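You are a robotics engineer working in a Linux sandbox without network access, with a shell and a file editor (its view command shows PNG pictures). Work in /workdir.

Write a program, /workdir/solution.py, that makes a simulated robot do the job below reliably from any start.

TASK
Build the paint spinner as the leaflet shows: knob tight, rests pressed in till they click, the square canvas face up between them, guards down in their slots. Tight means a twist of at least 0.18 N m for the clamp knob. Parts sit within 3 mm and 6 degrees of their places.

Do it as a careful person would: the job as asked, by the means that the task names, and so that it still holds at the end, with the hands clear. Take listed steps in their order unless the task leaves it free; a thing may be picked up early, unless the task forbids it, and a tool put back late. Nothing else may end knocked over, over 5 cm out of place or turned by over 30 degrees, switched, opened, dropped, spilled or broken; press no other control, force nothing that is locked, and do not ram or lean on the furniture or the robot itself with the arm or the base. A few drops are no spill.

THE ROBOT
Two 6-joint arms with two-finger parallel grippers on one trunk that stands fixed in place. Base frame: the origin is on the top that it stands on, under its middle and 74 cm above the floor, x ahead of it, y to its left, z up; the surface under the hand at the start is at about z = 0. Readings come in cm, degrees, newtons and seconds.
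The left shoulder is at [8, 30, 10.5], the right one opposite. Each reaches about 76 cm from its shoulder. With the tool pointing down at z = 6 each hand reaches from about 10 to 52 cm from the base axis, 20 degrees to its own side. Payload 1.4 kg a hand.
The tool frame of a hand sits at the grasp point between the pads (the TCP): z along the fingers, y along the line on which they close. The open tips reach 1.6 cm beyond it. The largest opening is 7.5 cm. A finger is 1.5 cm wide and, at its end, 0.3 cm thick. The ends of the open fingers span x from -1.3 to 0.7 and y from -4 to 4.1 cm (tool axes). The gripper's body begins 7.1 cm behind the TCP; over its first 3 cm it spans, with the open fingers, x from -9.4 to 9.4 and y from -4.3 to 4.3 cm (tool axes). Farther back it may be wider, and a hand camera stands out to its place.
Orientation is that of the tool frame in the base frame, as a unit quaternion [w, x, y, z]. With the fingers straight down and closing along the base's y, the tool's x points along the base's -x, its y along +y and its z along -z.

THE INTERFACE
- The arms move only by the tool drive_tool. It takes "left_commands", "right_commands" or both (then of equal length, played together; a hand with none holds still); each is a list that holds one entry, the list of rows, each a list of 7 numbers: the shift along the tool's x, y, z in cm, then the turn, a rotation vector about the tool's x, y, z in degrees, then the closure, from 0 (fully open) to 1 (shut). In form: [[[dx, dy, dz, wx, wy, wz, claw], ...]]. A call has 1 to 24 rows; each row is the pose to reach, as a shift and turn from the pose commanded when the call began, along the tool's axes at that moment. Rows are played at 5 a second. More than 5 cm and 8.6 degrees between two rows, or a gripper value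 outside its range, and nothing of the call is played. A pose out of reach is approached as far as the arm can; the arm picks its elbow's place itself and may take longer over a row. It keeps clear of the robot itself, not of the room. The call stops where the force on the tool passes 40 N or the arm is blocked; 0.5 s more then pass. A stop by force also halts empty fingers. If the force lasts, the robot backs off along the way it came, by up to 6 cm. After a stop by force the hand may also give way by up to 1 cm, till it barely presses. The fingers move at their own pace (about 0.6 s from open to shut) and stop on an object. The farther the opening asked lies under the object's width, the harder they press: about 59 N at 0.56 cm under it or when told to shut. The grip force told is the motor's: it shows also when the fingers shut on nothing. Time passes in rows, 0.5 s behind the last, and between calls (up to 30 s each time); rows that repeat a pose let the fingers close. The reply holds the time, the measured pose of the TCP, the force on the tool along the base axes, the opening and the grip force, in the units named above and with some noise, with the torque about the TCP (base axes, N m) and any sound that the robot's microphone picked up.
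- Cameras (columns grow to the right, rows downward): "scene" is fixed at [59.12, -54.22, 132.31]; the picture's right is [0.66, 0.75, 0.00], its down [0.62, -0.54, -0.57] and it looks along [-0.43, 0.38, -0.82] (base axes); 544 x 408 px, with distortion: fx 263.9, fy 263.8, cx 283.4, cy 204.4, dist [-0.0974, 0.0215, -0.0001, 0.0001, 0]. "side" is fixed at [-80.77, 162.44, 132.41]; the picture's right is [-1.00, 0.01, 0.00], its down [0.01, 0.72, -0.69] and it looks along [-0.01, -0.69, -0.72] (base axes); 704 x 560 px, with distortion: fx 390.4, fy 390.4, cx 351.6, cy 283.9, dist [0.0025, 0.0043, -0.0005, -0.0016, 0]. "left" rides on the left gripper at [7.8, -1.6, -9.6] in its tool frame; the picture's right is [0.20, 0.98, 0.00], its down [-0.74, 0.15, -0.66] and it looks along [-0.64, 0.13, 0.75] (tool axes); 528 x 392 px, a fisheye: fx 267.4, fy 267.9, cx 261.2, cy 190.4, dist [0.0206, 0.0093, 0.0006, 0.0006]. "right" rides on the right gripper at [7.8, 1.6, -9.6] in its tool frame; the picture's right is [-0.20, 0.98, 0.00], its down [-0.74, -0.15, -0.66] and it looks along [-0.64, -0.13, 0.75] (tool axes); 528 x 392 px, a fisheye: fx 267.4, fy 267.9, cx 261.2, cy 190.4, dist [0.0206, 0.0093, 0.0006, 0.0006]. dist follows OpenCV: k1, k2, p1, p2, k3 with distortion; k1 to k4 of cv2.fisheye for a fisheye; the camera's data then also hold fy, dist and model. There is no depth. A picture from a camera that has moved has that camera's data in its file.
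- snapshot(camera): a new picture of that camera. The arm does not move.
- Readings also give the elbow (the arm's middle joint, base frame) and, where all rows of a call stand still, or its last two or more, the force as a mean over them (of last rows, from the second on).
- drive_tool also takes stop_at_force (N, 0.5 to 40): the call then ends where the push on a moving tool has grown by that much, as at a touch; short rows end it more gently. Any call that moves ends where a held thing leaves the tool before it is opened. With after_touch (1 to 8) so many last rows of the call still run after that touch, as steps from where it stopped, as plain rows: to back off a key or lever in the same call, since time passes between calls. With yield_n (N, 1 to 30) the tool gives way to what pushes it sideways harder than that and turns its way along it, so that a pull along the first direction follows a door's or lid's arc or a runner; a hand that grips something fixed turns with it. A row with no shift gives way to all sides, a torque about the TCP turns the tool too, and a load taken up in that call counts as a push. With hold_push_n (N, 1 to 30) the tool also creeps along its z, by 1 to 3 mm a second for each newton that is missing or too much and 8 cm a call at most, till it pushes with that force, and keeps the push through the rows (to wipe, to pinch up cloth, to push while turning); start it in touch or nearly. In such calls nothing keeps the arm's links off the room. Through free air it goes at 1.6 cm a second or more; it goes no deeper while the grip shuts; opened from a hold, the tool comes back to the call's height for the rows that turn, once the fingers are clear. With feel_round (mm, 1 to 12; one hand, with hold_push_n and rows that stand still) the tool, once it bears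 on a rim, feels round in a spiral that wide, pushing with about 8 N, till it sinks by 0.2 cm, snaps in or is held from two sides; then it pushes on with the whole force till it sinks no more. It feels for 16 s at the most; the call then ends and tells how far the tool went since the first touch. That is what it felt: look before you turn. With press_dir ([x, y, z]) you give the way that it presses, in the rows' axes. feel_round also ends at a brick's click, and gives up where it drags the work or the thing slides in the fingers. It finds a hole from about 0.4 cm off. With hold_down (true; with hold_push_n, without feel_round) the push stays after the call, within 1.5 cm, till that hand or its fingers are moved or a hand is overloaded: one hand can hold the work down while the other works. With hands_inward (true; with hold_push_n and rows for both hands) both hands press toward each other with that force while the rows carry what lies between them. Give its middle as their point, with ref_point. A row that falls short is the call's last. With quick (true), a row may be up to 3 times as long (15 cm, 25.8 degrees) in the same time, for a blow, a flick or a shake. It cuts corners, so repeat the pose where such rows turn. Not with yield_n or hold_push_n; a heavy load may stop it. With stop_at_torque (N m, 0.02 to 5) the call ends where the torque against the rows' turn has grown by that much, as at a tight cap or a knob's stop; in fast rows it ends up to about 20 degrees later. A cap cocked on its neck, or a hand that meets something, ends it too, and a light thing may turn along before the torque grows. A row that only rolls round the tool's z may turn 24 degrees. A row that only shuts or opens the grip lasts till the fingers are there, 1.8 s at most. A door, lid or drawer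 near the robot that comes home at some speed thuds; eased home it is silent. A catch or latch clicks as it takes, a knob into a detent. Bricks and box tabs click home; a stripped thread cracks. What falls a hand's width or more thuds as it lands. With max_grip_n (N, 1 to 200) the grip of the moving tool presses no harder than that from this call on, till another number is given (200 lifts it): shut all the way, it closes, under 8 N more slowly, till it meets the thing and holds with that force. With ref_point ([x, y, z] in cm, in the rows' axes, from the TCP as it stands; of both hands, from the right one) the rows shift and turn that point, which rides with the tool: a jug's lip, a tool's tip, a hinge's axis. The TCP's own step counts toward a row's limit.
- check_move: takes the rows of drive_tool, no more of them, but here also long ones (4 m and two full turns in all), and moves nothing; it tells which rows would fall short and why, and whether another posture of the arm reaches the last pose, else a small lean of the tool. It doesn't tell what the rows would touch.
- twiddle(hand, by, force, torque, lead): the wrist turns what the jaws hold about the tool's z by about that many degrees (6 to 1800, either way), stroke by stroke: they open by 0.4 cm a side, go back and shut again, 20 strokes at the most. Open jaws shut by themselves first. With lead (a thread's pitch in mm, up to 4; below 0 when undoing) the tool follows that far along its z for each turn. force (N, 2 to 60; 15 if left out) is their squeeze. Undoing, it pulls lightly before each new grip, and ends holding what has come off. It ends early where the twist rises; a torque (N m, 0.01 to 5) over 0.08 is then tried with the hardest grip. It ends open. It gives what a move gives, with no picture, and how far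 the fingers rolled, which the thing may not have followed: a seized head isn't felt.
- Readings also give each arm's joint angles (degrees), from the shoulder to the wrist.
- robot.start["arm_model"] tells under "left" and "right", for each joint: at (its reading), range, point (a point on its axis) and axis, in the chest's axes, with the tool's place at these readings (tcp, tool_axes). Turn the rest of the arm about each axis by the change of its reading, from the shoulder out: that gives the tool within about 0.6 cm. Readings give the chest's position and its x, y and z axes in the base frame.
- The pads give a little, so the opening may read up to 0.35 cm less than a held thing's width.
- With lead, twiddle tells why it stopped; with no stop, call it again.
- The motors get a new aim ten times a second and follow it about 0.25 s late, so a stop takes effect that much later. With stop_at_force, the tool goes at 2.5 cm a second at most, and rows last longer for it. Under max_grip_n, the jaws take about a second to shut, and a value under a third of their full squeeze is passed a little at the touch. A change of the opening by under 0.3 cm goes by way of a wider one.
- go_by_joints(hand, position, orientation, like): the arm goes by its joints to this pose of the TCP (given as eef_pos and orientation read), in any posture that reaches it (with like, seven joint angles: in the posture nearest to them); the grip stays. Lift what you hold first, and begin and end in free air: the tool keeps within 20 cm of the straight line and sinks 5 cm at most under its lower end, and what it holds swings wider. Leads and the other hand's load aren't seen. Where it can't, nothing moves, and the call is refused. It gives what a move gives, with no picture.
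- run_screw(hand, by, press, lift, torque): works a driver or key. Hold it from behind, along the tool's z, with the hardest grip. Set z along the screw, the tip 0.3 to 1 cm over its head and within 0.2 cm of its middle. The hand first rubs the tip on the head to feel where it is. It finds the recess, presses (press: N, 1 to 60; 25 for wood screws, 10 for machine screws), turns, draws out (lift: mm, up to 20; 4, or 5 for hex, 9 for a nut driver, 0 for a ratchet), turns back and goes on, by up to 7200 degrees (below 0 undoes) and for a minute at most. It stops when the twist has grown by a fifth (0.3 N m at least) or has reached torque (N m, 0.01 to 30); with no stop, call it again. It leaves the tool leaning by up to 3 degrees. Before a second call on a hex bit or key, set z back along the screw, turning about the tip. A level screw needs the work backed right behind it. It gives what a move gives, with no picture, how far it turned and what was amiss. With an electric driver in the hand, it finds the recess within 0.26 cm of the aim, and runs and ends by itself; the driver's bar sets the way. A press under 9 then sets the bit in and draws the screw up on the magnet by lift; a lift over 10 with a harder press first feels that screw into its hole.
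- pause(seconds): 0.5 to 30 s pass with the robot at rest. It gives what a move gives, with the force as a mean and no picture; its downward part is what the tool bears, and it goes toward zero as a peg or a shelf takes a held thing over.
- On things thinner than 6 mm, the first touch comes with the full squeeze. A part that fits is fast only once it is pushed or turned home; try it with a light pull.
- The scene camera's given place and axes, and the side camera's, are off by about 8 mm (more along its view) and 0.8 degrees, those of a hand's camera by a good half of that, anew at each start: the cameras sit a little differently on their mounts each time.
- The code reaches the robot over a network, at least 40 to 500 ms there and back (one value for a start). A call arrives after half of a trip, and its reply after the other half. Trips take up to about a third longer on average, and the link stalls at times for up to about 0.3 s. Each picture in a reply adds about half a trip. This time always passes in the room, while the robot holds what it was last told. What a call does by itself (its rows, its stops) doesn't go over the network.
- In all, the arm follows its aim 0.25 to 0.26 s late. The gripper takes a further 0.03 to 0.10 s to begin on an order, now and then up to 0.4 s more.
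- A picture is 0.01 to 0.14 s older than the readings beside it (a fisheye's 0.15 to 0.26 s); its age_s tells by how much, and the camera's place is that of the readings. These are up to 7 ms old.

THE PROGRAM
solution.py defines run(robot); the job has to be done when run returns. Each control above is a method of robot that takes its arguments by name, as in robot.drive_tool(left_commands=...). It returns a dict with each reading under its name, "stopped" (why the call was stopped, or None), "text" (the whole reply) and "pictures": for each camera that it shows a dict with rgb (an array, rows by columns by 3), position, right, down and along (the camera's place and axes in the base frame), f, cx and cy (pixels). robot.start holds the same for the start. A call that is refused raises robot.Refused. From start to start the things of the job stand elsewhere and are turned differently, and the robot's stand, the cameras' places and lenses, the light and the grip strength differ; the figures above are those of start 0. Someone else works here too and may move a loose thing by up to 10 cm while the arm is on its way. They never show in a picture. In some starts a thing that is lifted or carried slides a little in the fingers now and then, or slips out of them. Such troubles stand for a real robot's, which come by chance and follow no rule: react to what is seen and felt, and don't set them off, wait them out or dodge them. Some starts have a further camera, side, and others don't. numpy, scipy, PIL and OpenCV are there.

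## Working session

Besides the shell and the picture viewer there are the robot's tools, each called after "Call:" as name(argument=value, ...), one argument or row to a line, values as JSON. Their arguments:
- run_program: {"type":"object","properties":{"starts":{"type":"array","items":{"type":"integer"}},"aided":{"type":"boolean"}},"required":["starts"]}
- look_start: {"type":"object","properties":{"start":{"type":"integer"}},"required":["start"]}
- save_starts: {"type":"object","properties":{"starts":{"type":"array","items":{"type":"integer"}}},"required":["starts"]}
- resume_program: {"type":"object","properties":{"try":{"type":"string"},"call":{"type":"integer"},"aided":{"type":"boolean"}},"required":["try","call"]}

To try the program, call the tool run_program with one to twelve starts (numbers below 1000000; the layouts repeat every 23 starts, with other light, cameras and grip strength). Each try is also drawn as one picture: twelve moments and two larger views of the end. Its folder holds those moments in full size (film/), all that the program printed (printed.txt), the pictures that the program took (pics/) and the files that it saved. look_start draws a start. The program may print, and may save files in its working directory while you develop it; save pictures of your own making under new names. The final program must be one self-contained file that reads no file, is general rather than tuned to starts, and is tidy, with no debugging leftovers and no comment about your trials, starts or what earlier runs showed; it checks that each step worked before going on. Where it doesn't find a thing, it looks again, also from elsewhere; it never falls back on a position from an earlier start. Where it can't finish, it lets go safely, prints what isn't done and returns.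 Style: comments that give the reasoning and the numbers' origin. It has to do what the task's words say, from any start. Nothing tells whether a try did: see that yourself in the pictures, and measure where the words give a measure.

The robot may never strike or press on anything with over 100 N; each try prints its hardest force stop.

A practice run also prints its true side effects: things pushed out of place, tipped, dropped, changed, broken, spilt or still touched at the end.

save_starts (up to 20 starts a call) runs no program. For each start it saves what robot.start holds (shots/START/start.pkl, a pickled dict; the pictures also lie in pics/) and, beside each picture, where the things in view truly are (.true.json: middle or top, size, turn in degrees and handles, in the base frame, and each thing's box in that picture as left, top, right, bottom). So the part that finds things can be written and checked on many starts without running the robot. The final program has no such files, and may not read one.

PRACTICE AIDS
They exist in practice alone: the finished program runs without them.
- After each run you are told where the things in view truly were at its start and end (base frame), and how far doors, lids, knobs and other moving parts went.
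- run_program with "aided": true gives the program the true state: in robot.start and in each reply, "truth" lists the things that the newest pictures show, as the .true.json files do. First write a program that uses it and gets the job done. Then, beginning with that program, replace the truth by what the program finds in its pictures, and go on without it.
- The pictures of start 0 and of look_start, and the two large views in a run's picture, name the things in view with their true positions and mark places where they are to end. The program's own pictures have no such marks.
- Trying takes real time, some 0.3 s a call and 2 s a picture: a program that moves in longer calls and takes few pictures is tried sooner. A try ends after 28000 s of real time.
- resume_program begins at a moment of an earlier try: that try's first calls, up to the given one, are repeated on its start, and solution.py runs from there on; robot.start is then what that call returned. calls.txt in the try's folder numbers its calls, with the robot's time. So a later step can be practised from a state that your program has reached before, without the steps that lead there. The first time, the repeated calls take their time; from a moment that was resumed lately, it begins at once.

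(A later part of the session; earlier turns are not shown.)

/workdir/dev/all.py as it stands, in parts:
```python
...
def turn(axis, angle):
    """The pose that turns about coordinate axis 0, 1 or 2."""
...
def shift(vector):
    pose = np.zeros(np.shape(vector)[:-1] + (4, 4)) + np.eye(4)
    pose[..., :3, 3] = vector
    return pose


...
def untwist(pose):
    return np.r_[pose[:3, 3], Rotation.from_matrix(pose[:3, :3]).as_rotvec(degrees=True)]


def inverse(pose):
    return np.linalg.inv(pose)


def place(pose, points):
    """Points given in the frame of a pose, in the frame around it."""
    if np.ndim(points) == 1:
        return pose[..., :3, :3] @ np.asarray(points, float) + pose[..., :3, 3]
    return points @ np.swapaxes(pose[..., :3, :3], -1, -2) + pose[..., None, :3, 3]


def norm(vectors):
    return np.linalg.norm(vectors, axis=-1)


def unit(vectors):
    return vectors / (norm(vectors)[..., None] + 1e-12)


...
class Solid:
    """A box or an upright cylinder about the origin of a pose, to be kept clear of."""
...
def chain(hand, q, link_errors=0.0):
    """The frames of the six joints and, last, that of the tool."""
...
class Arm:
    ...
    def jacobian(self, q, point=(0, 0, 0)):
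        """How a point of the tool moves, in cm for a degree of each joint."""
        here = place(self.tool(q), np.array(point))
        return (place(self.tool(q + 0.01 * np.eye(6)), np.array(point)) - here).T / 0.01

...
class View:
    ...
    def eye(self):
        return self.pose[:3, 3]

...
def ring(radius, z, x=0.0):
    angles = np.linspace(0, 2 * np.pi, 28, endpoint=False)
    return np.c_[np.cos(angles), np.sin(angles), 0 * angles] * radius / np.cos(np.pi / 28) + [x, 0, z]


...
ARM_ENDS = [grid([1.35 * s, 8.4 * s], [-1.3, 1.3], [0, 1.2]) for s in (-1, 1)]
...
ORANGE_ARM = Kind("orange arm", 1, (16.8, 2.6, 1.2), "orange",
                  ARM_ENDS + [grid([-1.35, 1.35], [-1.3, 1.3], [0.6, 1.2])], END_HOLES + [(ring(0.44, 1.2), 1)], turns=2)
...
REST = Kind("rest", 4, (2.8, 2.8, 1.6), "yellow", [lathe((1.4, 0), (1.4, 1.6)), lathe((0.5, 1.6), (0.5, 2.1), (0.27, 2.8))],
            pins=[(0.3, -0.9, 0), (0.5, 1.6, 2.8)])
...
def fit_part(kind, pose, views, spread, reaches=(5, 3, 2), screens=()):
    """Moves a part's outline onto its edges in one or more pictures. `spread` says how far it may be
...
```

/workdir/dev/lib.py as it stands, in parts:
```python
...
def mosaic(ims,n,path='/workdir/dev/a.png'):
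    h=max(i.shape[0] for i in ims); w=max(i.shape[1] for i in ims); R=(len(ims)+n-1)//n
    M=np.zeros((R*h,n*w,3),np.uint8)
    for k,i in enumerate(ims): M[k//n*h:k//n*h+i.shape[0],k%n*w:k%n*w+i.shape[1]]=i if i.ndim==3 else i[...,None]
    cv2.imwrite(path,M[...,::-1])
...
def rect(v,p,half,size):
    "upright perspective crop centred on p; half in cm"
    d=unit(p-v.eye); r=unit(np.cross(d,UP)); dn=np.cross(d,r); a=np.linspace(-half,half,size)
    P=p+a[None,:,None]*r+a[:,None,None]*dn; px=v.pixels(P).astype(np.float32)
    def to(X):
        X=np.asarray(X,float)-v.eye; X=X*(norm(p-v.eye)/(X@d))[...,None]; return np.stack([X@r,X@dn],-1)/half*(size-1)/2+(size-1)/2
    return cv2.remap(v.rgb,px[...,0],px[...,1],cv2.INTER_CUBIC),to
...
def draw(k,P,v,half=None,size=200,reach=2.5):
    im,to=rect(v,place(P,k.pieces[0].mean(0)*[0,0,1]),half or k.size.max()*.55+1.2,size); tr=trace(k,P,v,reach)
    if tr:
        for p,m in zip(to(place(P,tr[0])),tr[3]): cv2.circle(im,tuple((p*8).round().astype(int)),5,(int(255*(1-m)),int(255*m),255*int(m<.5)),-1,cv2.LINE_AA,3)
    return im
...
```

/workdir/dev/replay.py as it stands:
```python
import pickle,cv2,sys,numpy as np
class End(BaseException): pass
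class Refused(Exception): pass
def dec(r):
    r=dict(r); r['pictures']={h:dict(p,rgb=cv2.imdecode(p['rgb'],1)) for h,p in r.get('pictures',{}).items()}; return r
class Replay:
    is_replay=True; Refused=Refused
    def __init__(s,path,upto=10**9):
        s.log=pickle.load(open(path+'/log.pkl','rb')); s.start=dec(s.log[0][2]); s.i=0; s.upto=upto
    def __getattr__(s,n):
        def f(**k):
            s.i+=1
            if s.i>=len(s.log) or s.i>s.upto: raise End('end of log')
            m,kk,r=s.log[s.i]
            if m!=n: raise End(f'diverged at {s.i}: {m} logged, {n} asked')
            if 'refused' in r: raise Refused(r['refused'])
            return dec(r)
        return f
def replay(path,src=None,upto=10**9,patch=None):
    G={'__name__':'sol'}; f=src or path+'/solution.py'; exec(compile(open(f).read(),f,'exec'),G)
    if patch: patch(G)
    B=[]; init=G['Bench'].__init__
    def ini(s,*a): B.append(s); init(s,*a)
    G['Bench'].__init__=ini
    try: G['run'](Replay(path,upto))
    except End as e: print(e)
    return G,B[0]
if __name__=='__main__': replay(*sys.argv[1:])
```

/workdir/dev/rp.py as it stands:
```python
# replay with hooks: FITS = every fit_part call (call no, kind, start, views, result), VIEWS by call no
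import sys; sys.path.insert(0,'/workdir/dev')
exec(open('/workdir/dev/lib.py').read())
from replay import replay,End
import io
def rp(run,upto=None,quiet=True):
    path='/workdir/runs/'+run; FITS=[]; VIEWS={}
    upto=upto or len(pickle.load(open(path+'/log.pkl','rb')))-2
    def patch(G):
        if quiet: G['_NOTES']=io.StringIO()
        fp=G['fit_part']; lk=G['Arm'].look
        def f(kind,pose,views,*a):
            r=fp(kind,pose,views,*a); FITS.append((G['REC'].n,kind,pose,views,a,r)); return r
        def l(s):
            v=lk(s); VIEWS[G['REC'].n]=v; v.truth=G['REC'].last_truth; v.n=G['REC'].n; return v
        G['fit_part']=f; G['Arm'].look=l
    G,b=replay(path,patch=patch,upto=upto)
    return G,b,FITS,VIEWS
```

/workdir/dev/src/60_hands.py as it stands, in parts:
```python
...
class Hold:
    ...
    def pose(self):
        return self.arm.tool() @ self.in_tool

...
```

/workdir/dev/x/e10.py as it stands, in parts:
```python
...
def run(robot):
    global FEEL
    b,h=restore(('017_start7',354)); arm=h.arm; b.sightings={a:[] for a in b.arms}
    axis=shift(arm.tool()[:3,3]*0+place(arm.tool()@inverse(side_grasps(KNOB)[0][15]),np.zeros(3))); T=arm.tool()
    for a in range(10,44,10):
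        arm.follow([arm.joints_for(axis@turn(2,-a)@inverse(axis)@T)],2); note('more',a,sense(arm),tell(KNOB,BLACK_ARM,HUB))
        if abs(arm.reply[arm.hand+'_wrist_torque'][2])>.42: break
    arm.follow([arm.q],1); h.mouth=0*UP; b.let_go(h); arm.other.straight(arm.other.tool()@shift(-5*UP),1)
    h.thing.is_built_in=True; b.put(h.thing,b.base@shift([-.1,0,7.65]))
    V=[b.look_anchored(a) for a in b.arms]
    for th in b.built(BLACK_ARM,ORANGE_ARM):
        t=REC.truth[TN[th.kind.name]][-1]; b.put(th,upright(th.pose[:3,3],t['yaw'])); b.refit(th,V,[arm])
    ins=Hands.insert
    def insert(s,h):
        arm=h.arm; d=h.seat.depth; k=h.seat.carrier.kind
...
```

```bash
cd /workdir
cat > /tmp/a.py <<'E'
exec(open('/workdir/dev/lib.py').read())
for run,rng,nm in (('020',range(371,380),'orange'),('019',list(range(380,390))+list(range(411,420)),'black')):
  L=pickle.load(open('runs/%s_start7/log.pkl'%run,'rb'))
  for i in rng:
    n,k,r=L[i-354]
    if n!='drive_tool' or 'right_commands' not in k: continue
    T=[(t['centre'],t['yaw'],t['foot_top_z'][0]) for t in r['truth'] if t['name'].startswith(nm) or t['name']=='canvas rest' and t['centre'][2]>6]
    print(i,len(k['right_commands'][0]),np.array(k['right_commands'][0][-1][:6]),r['right_eef_pos'],np.array(r['right_joint angles'])[[0,1,3,4,5,6]],*T)
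print([r['stopped'] for n,k,r in pickle.load(open('runs/020_start7/log.pkl','rb')) if r.get('stopped')][0])
E
python3 /tmp/a.py
```

```text
372 9 [-0.89 -0.3   2.3   1.11  1.28  0.54] [33.71, -25.04, 10.56] [  8.9  -2.6 110.7  57.9  80.  -31.5] ([39.5, -20.3, 7.1], -140.0, 6.5) ([33.8, -25.0, 9.9], 164.0, 7.7)
373 5 [ 0.3   0.13 -0.06 -0.26  0.72  0.12] [33.71, -25.1, 10.45] [  8.7  -2.2 110.7  58.   80.  -31.4] ([39.5, -20.3, 7.1], -140.0, 6.5) ([33.8, -25.0, 9.8], 164.0, 7.6)
375 7 [-0.34 -0.16 -0.04 -0.72 -2.44 -0.86] [33.7, -25.2, 10.54] [  7.9  -2.9 111.1  57.6  78.9 -32.1] ([39.5, -20.3, 7.1], -140.0, 6.5) ([33.8, -25.0, 9.9], 164.0, 7.7)
376 5 [-0.06 -0.03  0.01  0.08 -0.14 -0.03] [33.7, -25.2, 10.54] [  7.9  -2.9 111.2  57.6  78.9 -32.1] ([39.5, -20.3, 7.1], -140.0, 6.5) ([33.8, -25.0, 9.9], 164.0, 7.7)
377 5 [-0.06 -0.04  0.01  0.08 -0.15 -0.03] [33.82, -25.19, 10.59] [  7.9  -2.9 111.2  57.4  78.9 -32.1] ([39.5, -20.3, 7.1], -140.0, 6.5) ([33.9, -25.0, 9.9], 164.0, 7.7)
378 6 [0.18 0.05 0.43 0.03 0.03 0.15] [33.77, -25.13, 10.13] [  8.1  -3.  112.3  56.2  78.8 -32.1] ([39.5, -20.3, 7.1], -138.0, 6.4) ([33.9, -25.0, 9.4], 164.0, 7.2)
379 6 [ 0.44 -0.04  0.44 -0.03 -0.03 -0.15] [33.59, -25.3, 9.52] [  7.7  -3.3 113.9  54.9  78.8 -32.3] ([39.4, -20.4, 7.1], -138.0, 5.7) ([33.7, -25.1, 8.8], 164.0, 6.6)
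381 9 [-1.41  0.86  2.23 -2.28 -0.23 -2.3 ] [34.83, -14.9, 11.0] [26.4 16.9 87.9 70.3 87.6  0. ] ([39.5, -20.3, 7.1], -50.0, 6.5) ([35.1, -14.8, 10.1], 149.0, 8.2)
382 5 [-0.04 -0.35  0.    1.2  -0.1  -0.  ] [34.96, -14.97, 10.78] [26.3 17.2 88.  70.  87.8 -0.2] ([39.5, -20.3, 7.1], -50.0, 6.5) ([35.1, -14.8, 9.8], 149.0, 8.0)
383 5 [ 0.26 -0.01 -0.05  0.02  0.62  0.02] [34.9, -15.0, 10.76] [26.4 17.1 88.2 70.1 87.8 -0.3] ([39.5, -20.3, 7.1], -50.0, 6.5) ([35.1, -14.8, 9.8], 149.0, 7.9)
386 7 [ 0.08  0.21 -0.19 -1.13  0.25  1.48] [34.85, -15.1, 10.96] [26.1 17.2 87.6 70.8 87.6  0.2] ([39.5, -20.3, 7.1], -50.0, 6.5) ([35.0, -14.9, 10.0], 149.0, 8.1)
387 5 [ 0.    0.05 -0.   -0.18  0.01  0.  ] [34.81, -15.0, 10.98] [26.2 17.3 87.6 70.8 87.6  0.4] ([39.5, -20.3, 7.1], -50.0, 6.5) ([35.0, -14.8, 10.0], 149.0, 8.2)
388 6 [-0.22 -0.1   0.83 -0.03 -0.6  -0.37] [34.94, -15.03, 10.35] [25.8 17.2 89.  69.1 87.1  0.3] ([39.5, -20.1, 7.1], -48.0, 6.3) ([35.1, -14.8, 9.4], 149.0, 7.5)
389 6 [ 0.02 -0.02  0.3   0.    0.    0.  ] [34.84, -14.98, 10.01] [25.8 17.2 89.8 68.4 86.8  0.3] ([39.4, -20.0, 7.1], -48.0, 5.9) ([35.0, -14.7, 9.1], 149.0, 7.2)
412 10 [-0.64  0.6   3.15 -0.84  0.72  0.92] [43.95, -25.36, 10.69] [ 5.9 24.9 77.4 67.7 89.5  8.1] ([39.6, -20.2, 7.1], -49.0, 6.5) ([44.2, -25.5, 9.8], 119.0, 7.9)
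413 5 [-0.09 -0.18  0.02  0.63 -0.25 -0.  ] [43.99, -25.4, 10.72] [ 5.8 24.8 77.4 67.6 89.6  8.2] ([39.6, -20.2, 7.1], -49.0, 6.5) ([44.2, -25.4, 9.8], 119.0, 7.9)
416 7 [ 0.02 -0.01 -0.24 -0.87 -0.56 -0.97] [43.99, -25.45, 10.78] [ 5.8 24.4 77.9 67.1 89.5  7.7] ([39.6, -20.2, 7.1], -49.0, 6.5) ([44.2, -25.5, 9.8], 120.0, 7.9)
417 5 [ 0.26 -0.04 -0.05  0.1   0.61  0.01] [43.95, -25.4, 10.78] [ 5.7 24.4 78.  67.1 89.3  7.6] ([39.6, -20.2, 7.1], -49.0, 6.5) ([44.2, -25.4, 9.8], 120.0, 7.9)
418 6 [-0.11 -0.04  0.62 -0.08 -0.52  0.03] [43.92, -25.42, 10.27] [ 5.7 24.3 79.2 66.  89.3  7.5] ([39.6, -20.2, 7.1], -52.0, 6.2) ([44.2, -25.4, 9.3], 120.0, 7.4)
419 6 [ 0.06 -0.01  0.3   0.    0.02  0.  ] [44.06, -25.43, 9.95] [ 5.7 24.3 80.  64.9 89.3  7.3] ([39.7, -20.4, 7.1], -51.0, 5.8) ([44.3, -25.4, 9.0], 120.0, 7.1)
stopped in row 8 (right hand): the torque grew by the amount asked; the commanded pose is now the measured one
```

```bash
cd /workdir && cat > /tmp/a.py <<'E'
exec(open('/workdir/dev/rp.py').read())
G,b,F,V=rp('020_start7',74)
globals().update({k:G[k] for k in ('REST','ORANGE_ARM','Solid')}); fp=G['fit_part']
ims=[]
held={n:r[0] for n,k,p,v,a,r in F if k is REST}; O=[r[0] for n,k,p,v,a,r in F if k is ORANGE_ARM and n==371][0]
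inc=inverse(V[374].pose)@held[374]
for n,t in ((371,0),(374,0),(380,6),(382,10)):
    v=V[n]; R,s=fp(REST,v.pose@inc,[v],[.1,.1,.1,1,1,.01],(3,2,1.5)); body=Solid(R@shift(REST.middle),REST.size/2)
    P=O@shift([.7,0,-3])@turn(1,t)@shift([-.7,0,3])
    A,s2=max((fp(ORANGE_ARM,P@turn(2,y),[v],[.2,.2,.1,2,3,3],(8,5,3,2,1.5),[body]) for y in (-2,0,2)),key=lambda f:f[1])
    print(n,round(s,2),round(s2,2),'tip in arm',place(inverse(A)@R,[0,0,-.9]),untwist(inverse(O)@A))
    im,to=rect(v,place(R,[0,0,-.9]),3.6,520)
    for p in to(np.vstack([place(A,ring(.32,1.2,7.08)),place(A,ARM_ENDS[1])])): cv2.circle(im,tuple(p.round().astype(int)),1,(0,255,0),-1)
    for p in to(place(R,ring(.3,-.9))): cv2.circle(im,tuple(p.round().astype(int)),1,(0,0,255),-1)
    ims.append(im)
mosaic(ims,2)
E
python3 /tmp/a.py
```

```text
end of logTraceback (most recent call last):
  File "/tmp/a.py", line 2, in <module>
    G,b,F,V=rp('020_start7',74)
            ~~^^^^^^^^^^^^^^^^^
  File "<string>", line 17, in rp
  File "/workdir/dev/replay.py", line 27, in replay
    return G,B[0]
             ~^^^
IndexError: list index out of range
```

View /workdir/dev/a.png

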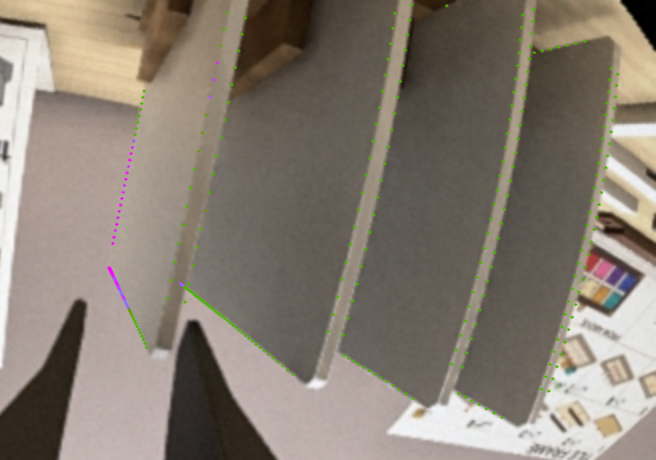

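```bash
cd /workdir && sed -i 's/return G,B\[0\]/return G,(B or [None])[0]/' dev/replay.py && python3 /tmp/a.py
```

```text
end of log
371 0.43 0.85 tip in arm [8.44 0.15 3.29] [ 0.1   0.    0.05  0.9  -0.24 -0.04]
374 0.59 0.53 tip in arm [ 7.09 -0.1   1.48] [ 0.05 -0.03 -0.   -1.52  0.08  0.1 ]
380 0.73 0.55 tip in arm [ 6.91 -0.19  1.19] [ 0.29  0.    0.19 -1.09  5.91  1.4 ]
382 0.91 0.62 tip in arm [ 6.9  -0.17  1.1 ] [ 0.49 -0.03  0.21 -0.22  9.76  1.31]
```

View /workdir/dev/a.png

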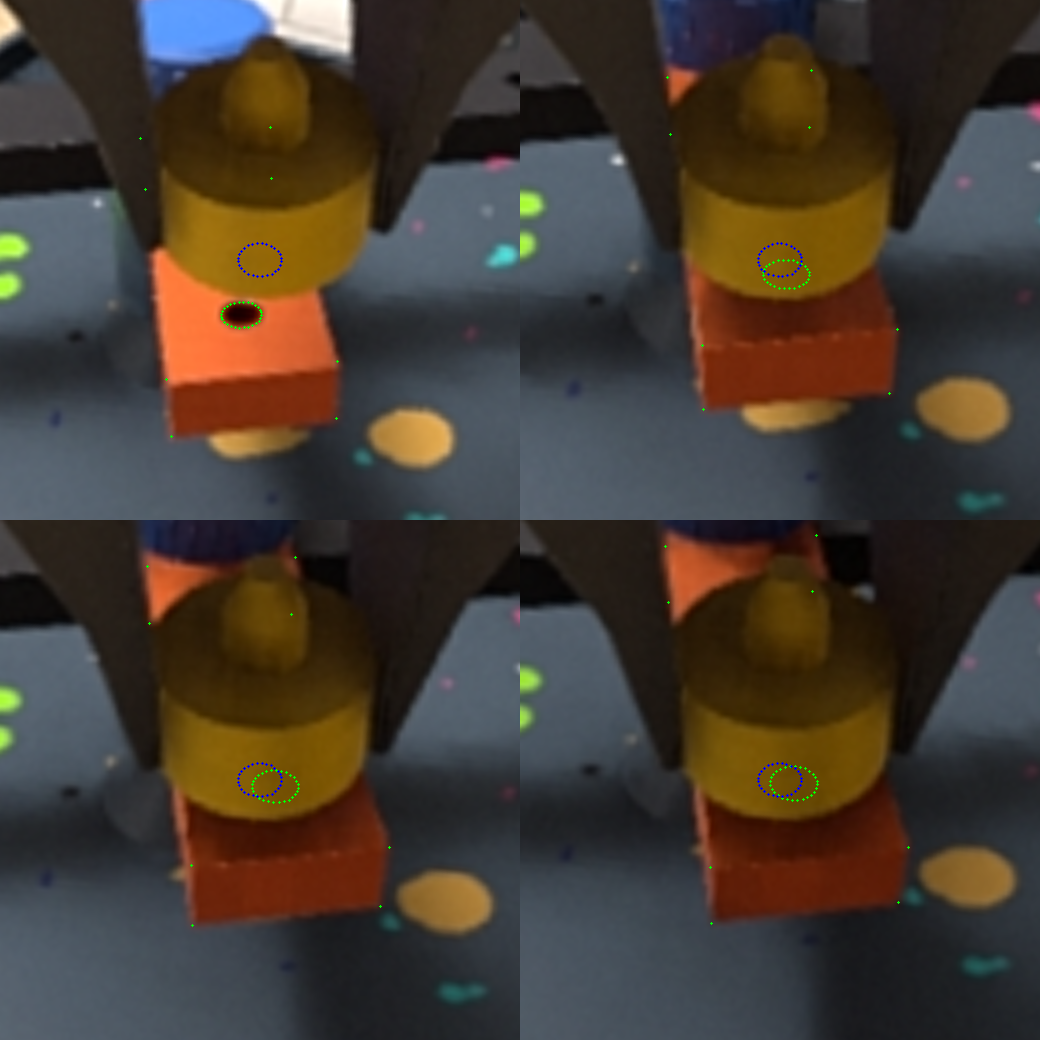

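```bash
cd /workdir && cat > /tmp/b.py <<'E'
exec(open('/workdir/dev/rp.py').read())
G,b,F,V=rp('020_start7',74)
ims=[]; done=set()
for n,k,p,v,a,r in F:
    if k.name=='rest' and n not in done and n in(364,367,366,371,374,396):
        r=max([x[5] for x in F if x[0]==n and x[1] is k],key=lambda r:r[1])
        done.add(n); P,s=fit_part(REST,r[0],v,[.3,.3,.3,5,5,.01],(5,3,2,1.5,1.5)); print(n,r[1],s,untwist(inverse(r[0])@P))
        ims+=[np.clip(draw(REST,Q,v[0],2.6,330)*1.6,0,255).astype(np.uint8) for Q in (r[0],P)]
mosaic(ims[:8],4)
E
python3 /tmp/b.py
```

```text
end of log
367 0.8107613675798483 0.8121002921111293 [-0.05 -0.    0.07 -0.7  -0.84  0.  ]
371 0.42522074509531893 0.4228042832712181 [-0.01  0.    0.02  0.23 -0.23 -0.  ]
374 0.6111650309309103 0.5710215385645409 [-0.01 -0.01  0.01 -0.19  0.09 -0.  ]
396 0.6832029925957471 0.6393713379817594 [-0.02 -0.    0.02 -0.13 -0.02  0.  ]
```

View /workdir/dev/a.png

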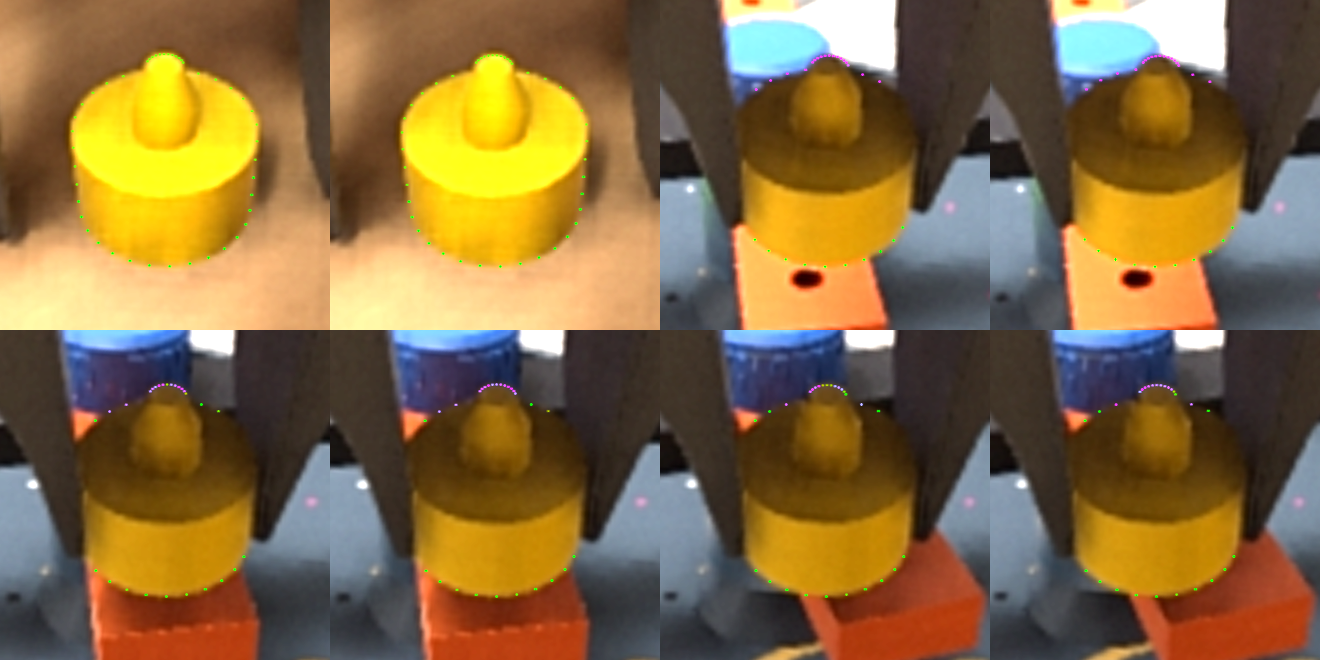

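```bash
cd /workdir && cat > /tmp/b.py <<'E'
exec(open('/workdir/dev/rp.py').read())
ims=[]
for run,up in (('019_start7',150),('018_start7',150)):
  G,b,F,V=rp(run,up)
  for n,k,p,v,a,r in F:
    if k.name=='rest' and len(v)==2 and r[0][2,3]>8.6:
        d=v[1].eye-r[0][:3,3]
        ims.append((unit(d)[2],n,norm(d),np.clip(rect(v[1],r[0][:3,3],2.2,220)[0]*1.6,0,255).astype(np.uint8)))
ims.sort(key=lambda x:x[0]); print([(round(x[0],2),x[1],int(x[2])) for x in ims])
mosaic([x[3] for x in ims[:10]],5)
E
python3 /tmp/b.py | sed 's/np.float64//g'
```

```text
end of log
end of log
[((-0.05), 444, 27), ((0.04), 419, 29), ((0.05), 448, 27), ((0.07), 411, 28), ((0.08), 448, 26), ((0.08), 386, 27), ((0.08), 380, 27), ((0.12), 487, 24), ((0.12), 487, 24), ((0.12), 422, 30), ((0.16), 392, 26), ((0.17), 385, 26), ((0.18), 415, 28), ((0.18), 453, 26), ((0.19), 494, 24), ((0.2), 493, 25)]
```

View /workdir/dev/a.png

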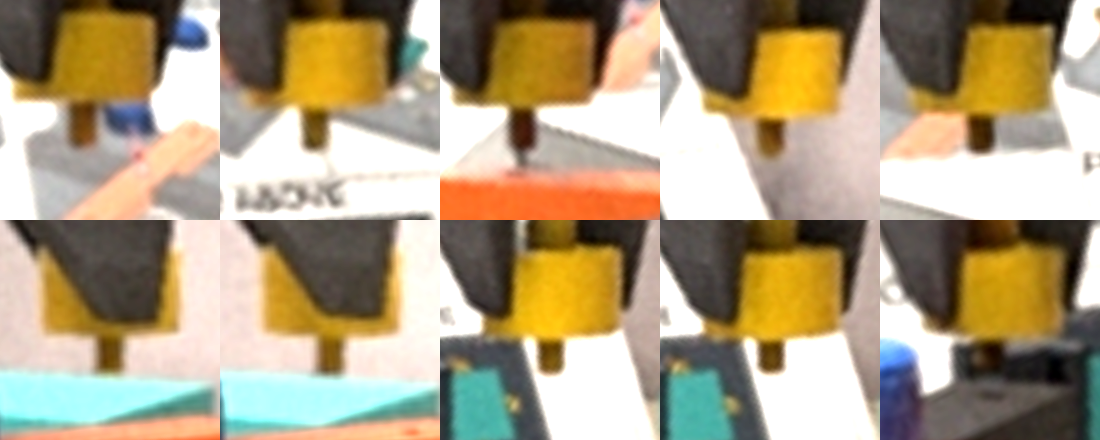

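```bash
cd /workdir
cat > /tmp/b.py <<'E'
exec(open('/workdir/dev/rp.py').read())
D=[]
def patch(G):
    G['_NOTES']=io.StringIO(); s0=G['Arm'].send
    def s(a,*x,**k):
        r=s0(a,*x,**k)
        if not k and a.force[2]>9: D.append((a.q-a.command,np.degrees(a.jacobian(a.q)).T@a.force/100,a.force.copy(),a.q))
        return r
    G['Arm'].send=s
for run,up in (('020_start7',74),('018_start7',146)): replay('/workdir/runs/'+run,patch=patch,upto=up)
d=np.array([x[0] for x in D]); t=np.array([x[1] for x in D])
for j in range(5):
    A=np.c_[t[:,j],np.sign(t[:,j])]; c=np.linalg.lstsq(A,d[:,j],rcond=None)[0]; print(j,c,np.std(A@c-d[:,j]).round(2),t[:,j].min().round(1),t[:,j].max().round(1))
E
python3 /tmp/b.py
```

```text
end of log
end of log
0 [0.12 0.08] 0.39 -1.2 0.3
1 [ 0.19 -0.46] 0.4 -9.2 -2.7
2 [ 0.14 -0.02] 0.6 -6.2 -2.4
3 [1.31 0.88] 0.6 -0.7 0.9
4 [ 3.89 -0.48] 0.39 -0.4 0.6
```

```bash
cd /workdir && cat > /tmp/b.py <<'E'
exec(open('/workdir/dev/rp.py').read())
D=[]
def tau(a):
    T=chain(a.hand,a.q)[-1]; T2=chain(a.hand,a.q+.01*np.eye(6))[-1]
    Jv=np.degrees((T2[:,:3,3]-T[:3,3])/.01)/100; Jw=Rotation.from_matrix(T2[:,:3,:3]@T[:3,:3].T).as_rotvec(degrees=True)/.01
    return Jv@a.force+Jw@np.array(a.reply[a.hand+'_wrist_torque'])
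def patch(G):
    G['_NOTES']=io.StringIO(); s0=G['Arm'].send
    def s(a,*x,**k):
        r=s0(a,*x,**k)
        if not k and a.hand=='right' and 'right_mean force' in a.reply: D.append((a.q-a.command,tau(a),a.force[2]))
        return r
    G['Arm'].send=s
for run,up in (('020_start7',32),('018_start7',146)):
  D.clear(); replay('/workdir/runs/'+run,patch=patch,upto=up)
  d=np.array([x[0] for x in D]); t=np.array([x[1] for x in D]); free=np.array([abs(x[2])<3 for x in D])
  for j in range(6):
    c=np.polyfit(d[:,j],t[:,j],1); print(j,'deg/Nm %.3f'%(1/c[0]),'zero at %.2f'%(-c[1]/c[0]),np.std(np.polyval(c,d[:,j])-t[:,j]).round(2),t[:,j].min().round(1),t[:,j].max().round(1),'free d',np.percentile(d[free,j],[5,25,50,75,95]))
E
python3 /tmp/b.py
```

```text
end of log
0 deg/Nm 4.184 zero at -0.16 0.21 -0.7 0.4 free d [-0.99 -0.78 -0.75 -0.4   0.68]
1 deg/Nm 0.659 zero at 1.46 1.79 -7.0 0.5 free d [0.22 0.53 0.7  0.74 2.46]
2 deg/Nm 2.576 zero at 2.76 1.71 -6.0 0.2 free d [-3.05 -0.76 -0.69 -0.49 -0.06]
3 deg/Nm 5.895 zero at 2.08 0.39 -0.7 0.6 free d [-0.29  0.11  0.7   1.1   1.23]
4 deg/Nm 20.105 zero at -0.59 0.1 -0.2 0.2 free d [-0.96 -0.24 -0.11 -0.08  0.27]
5 deg/Nm 14.519 zero at -2.58 0.06 -0.3 0.1 free d [-3.54 -3.   -2.67 -2.63 -1.38]
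end of log
0 deg/Nm 48.475 zero at 1.27 0.28 -1.3 0.6 free d [-0.38 -0.04  0.2   0.39  1.37]
1 deg/Nm 1.577 zero at 1.88 1.98 -9.2 0.7 free d [-0.7  -0.23  0.21  2.15  2.95]
2 deg/Nm 122.904 zero at 79.71 1.78 -6.3 1.4 free d [-3.21 -2.2  -0.08  0.54  1.13]
3 deg/Nm 8.443 zero at -0.02 0.58 -1.3 1.1 free d [-0.79 -0.6  -0.04  0.32  0.82]
4 deg/Nm 6.962 zero at 0.01 0.07 -0.2 0.4 free d [-0.72 -0.46  0.21  0.41  0.6 ]
5 deg/Nm 13.089 zero at -1.92 0.06 -0.4 0.1 free d [-4.43 -2.6  -2.18 -1.72 -0.73]
```

```bash
cd /workdir && sed -i "s/for run,up in (('020_start7',32),('018_start7',146)):/for run,up in (('014_start7',324),('017_start7',27)):/; s/if not k and a.hand=='right' and 'right_mean force' in a.reply/if a.hand=='right' and not a.reply['stopped']/" /tmp/b.py && timeout 500 python3 /tmp/b.py
```

```text
end of log
0 deg/Nm 3.695 zero at -0.08 0.17 -0.6 0.8 free d [-0.16 -0.04  0.01  0.08  0.17]
1 deg/Nm 0.457 zero at -0.03 0.94 -5.9 1.7 free d [-0.39 -0.22 -0.09  0.07  0.35]
2 deg/Nm 0.457 zero at -0.08 0.99 -4.4 1.8 free d [-0.33 -0.14 -0.02  0.13  0.38]
3 deg/Nm 18.054 zero at -3.07 0.53 -1.2 1.3 free d [-0.62 -0.31  0.19  0.46  0.66]
4 deg/Nm 16.171 zero at 0.13 0.06 -0.2 0.2 free d [-0.64 -0.33  0.21  0.45  0.6 ]
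5 deg/Nm 14.513 zero at -0.01 0.05 -0.2 0.1 free d [-0.56 -0.29  0.1   0.3   0.49]
end of log
0 deg/Nm 2.250 zero at 0.33 0.26 -0.9 0.1 free d [-0.22 -0.18 -0.15 -0.12 -0.1 ]
1 deg/Nm 0.190 zero at 0.22 0.44 -4.7 0.1 free d [0.06 0.1  0.21 0.24 0.32]
2 deg/Nm 0.220 zero at 0.16 0.78 -3.8 -0.4 free d [-0.24 -0.18 -0.07  0.06  0.1 ]
3 deg/Nm 1.949 zero at 0.57 0.26 -0.9 0.3 free d [-0.37 -0.35 -0.23 -0.09 -0.02]
4 deg/Nm 4.313 zero at -0.02 0.06 -0.3 0.1 free d [0.25 0.32 0.33 0.35 0.39]
5 deg/Nm -35.555 zero at -2.71 0.04 -0.1 0.1 free d [0.07 0.17 0.18 0.28 0.33]
```

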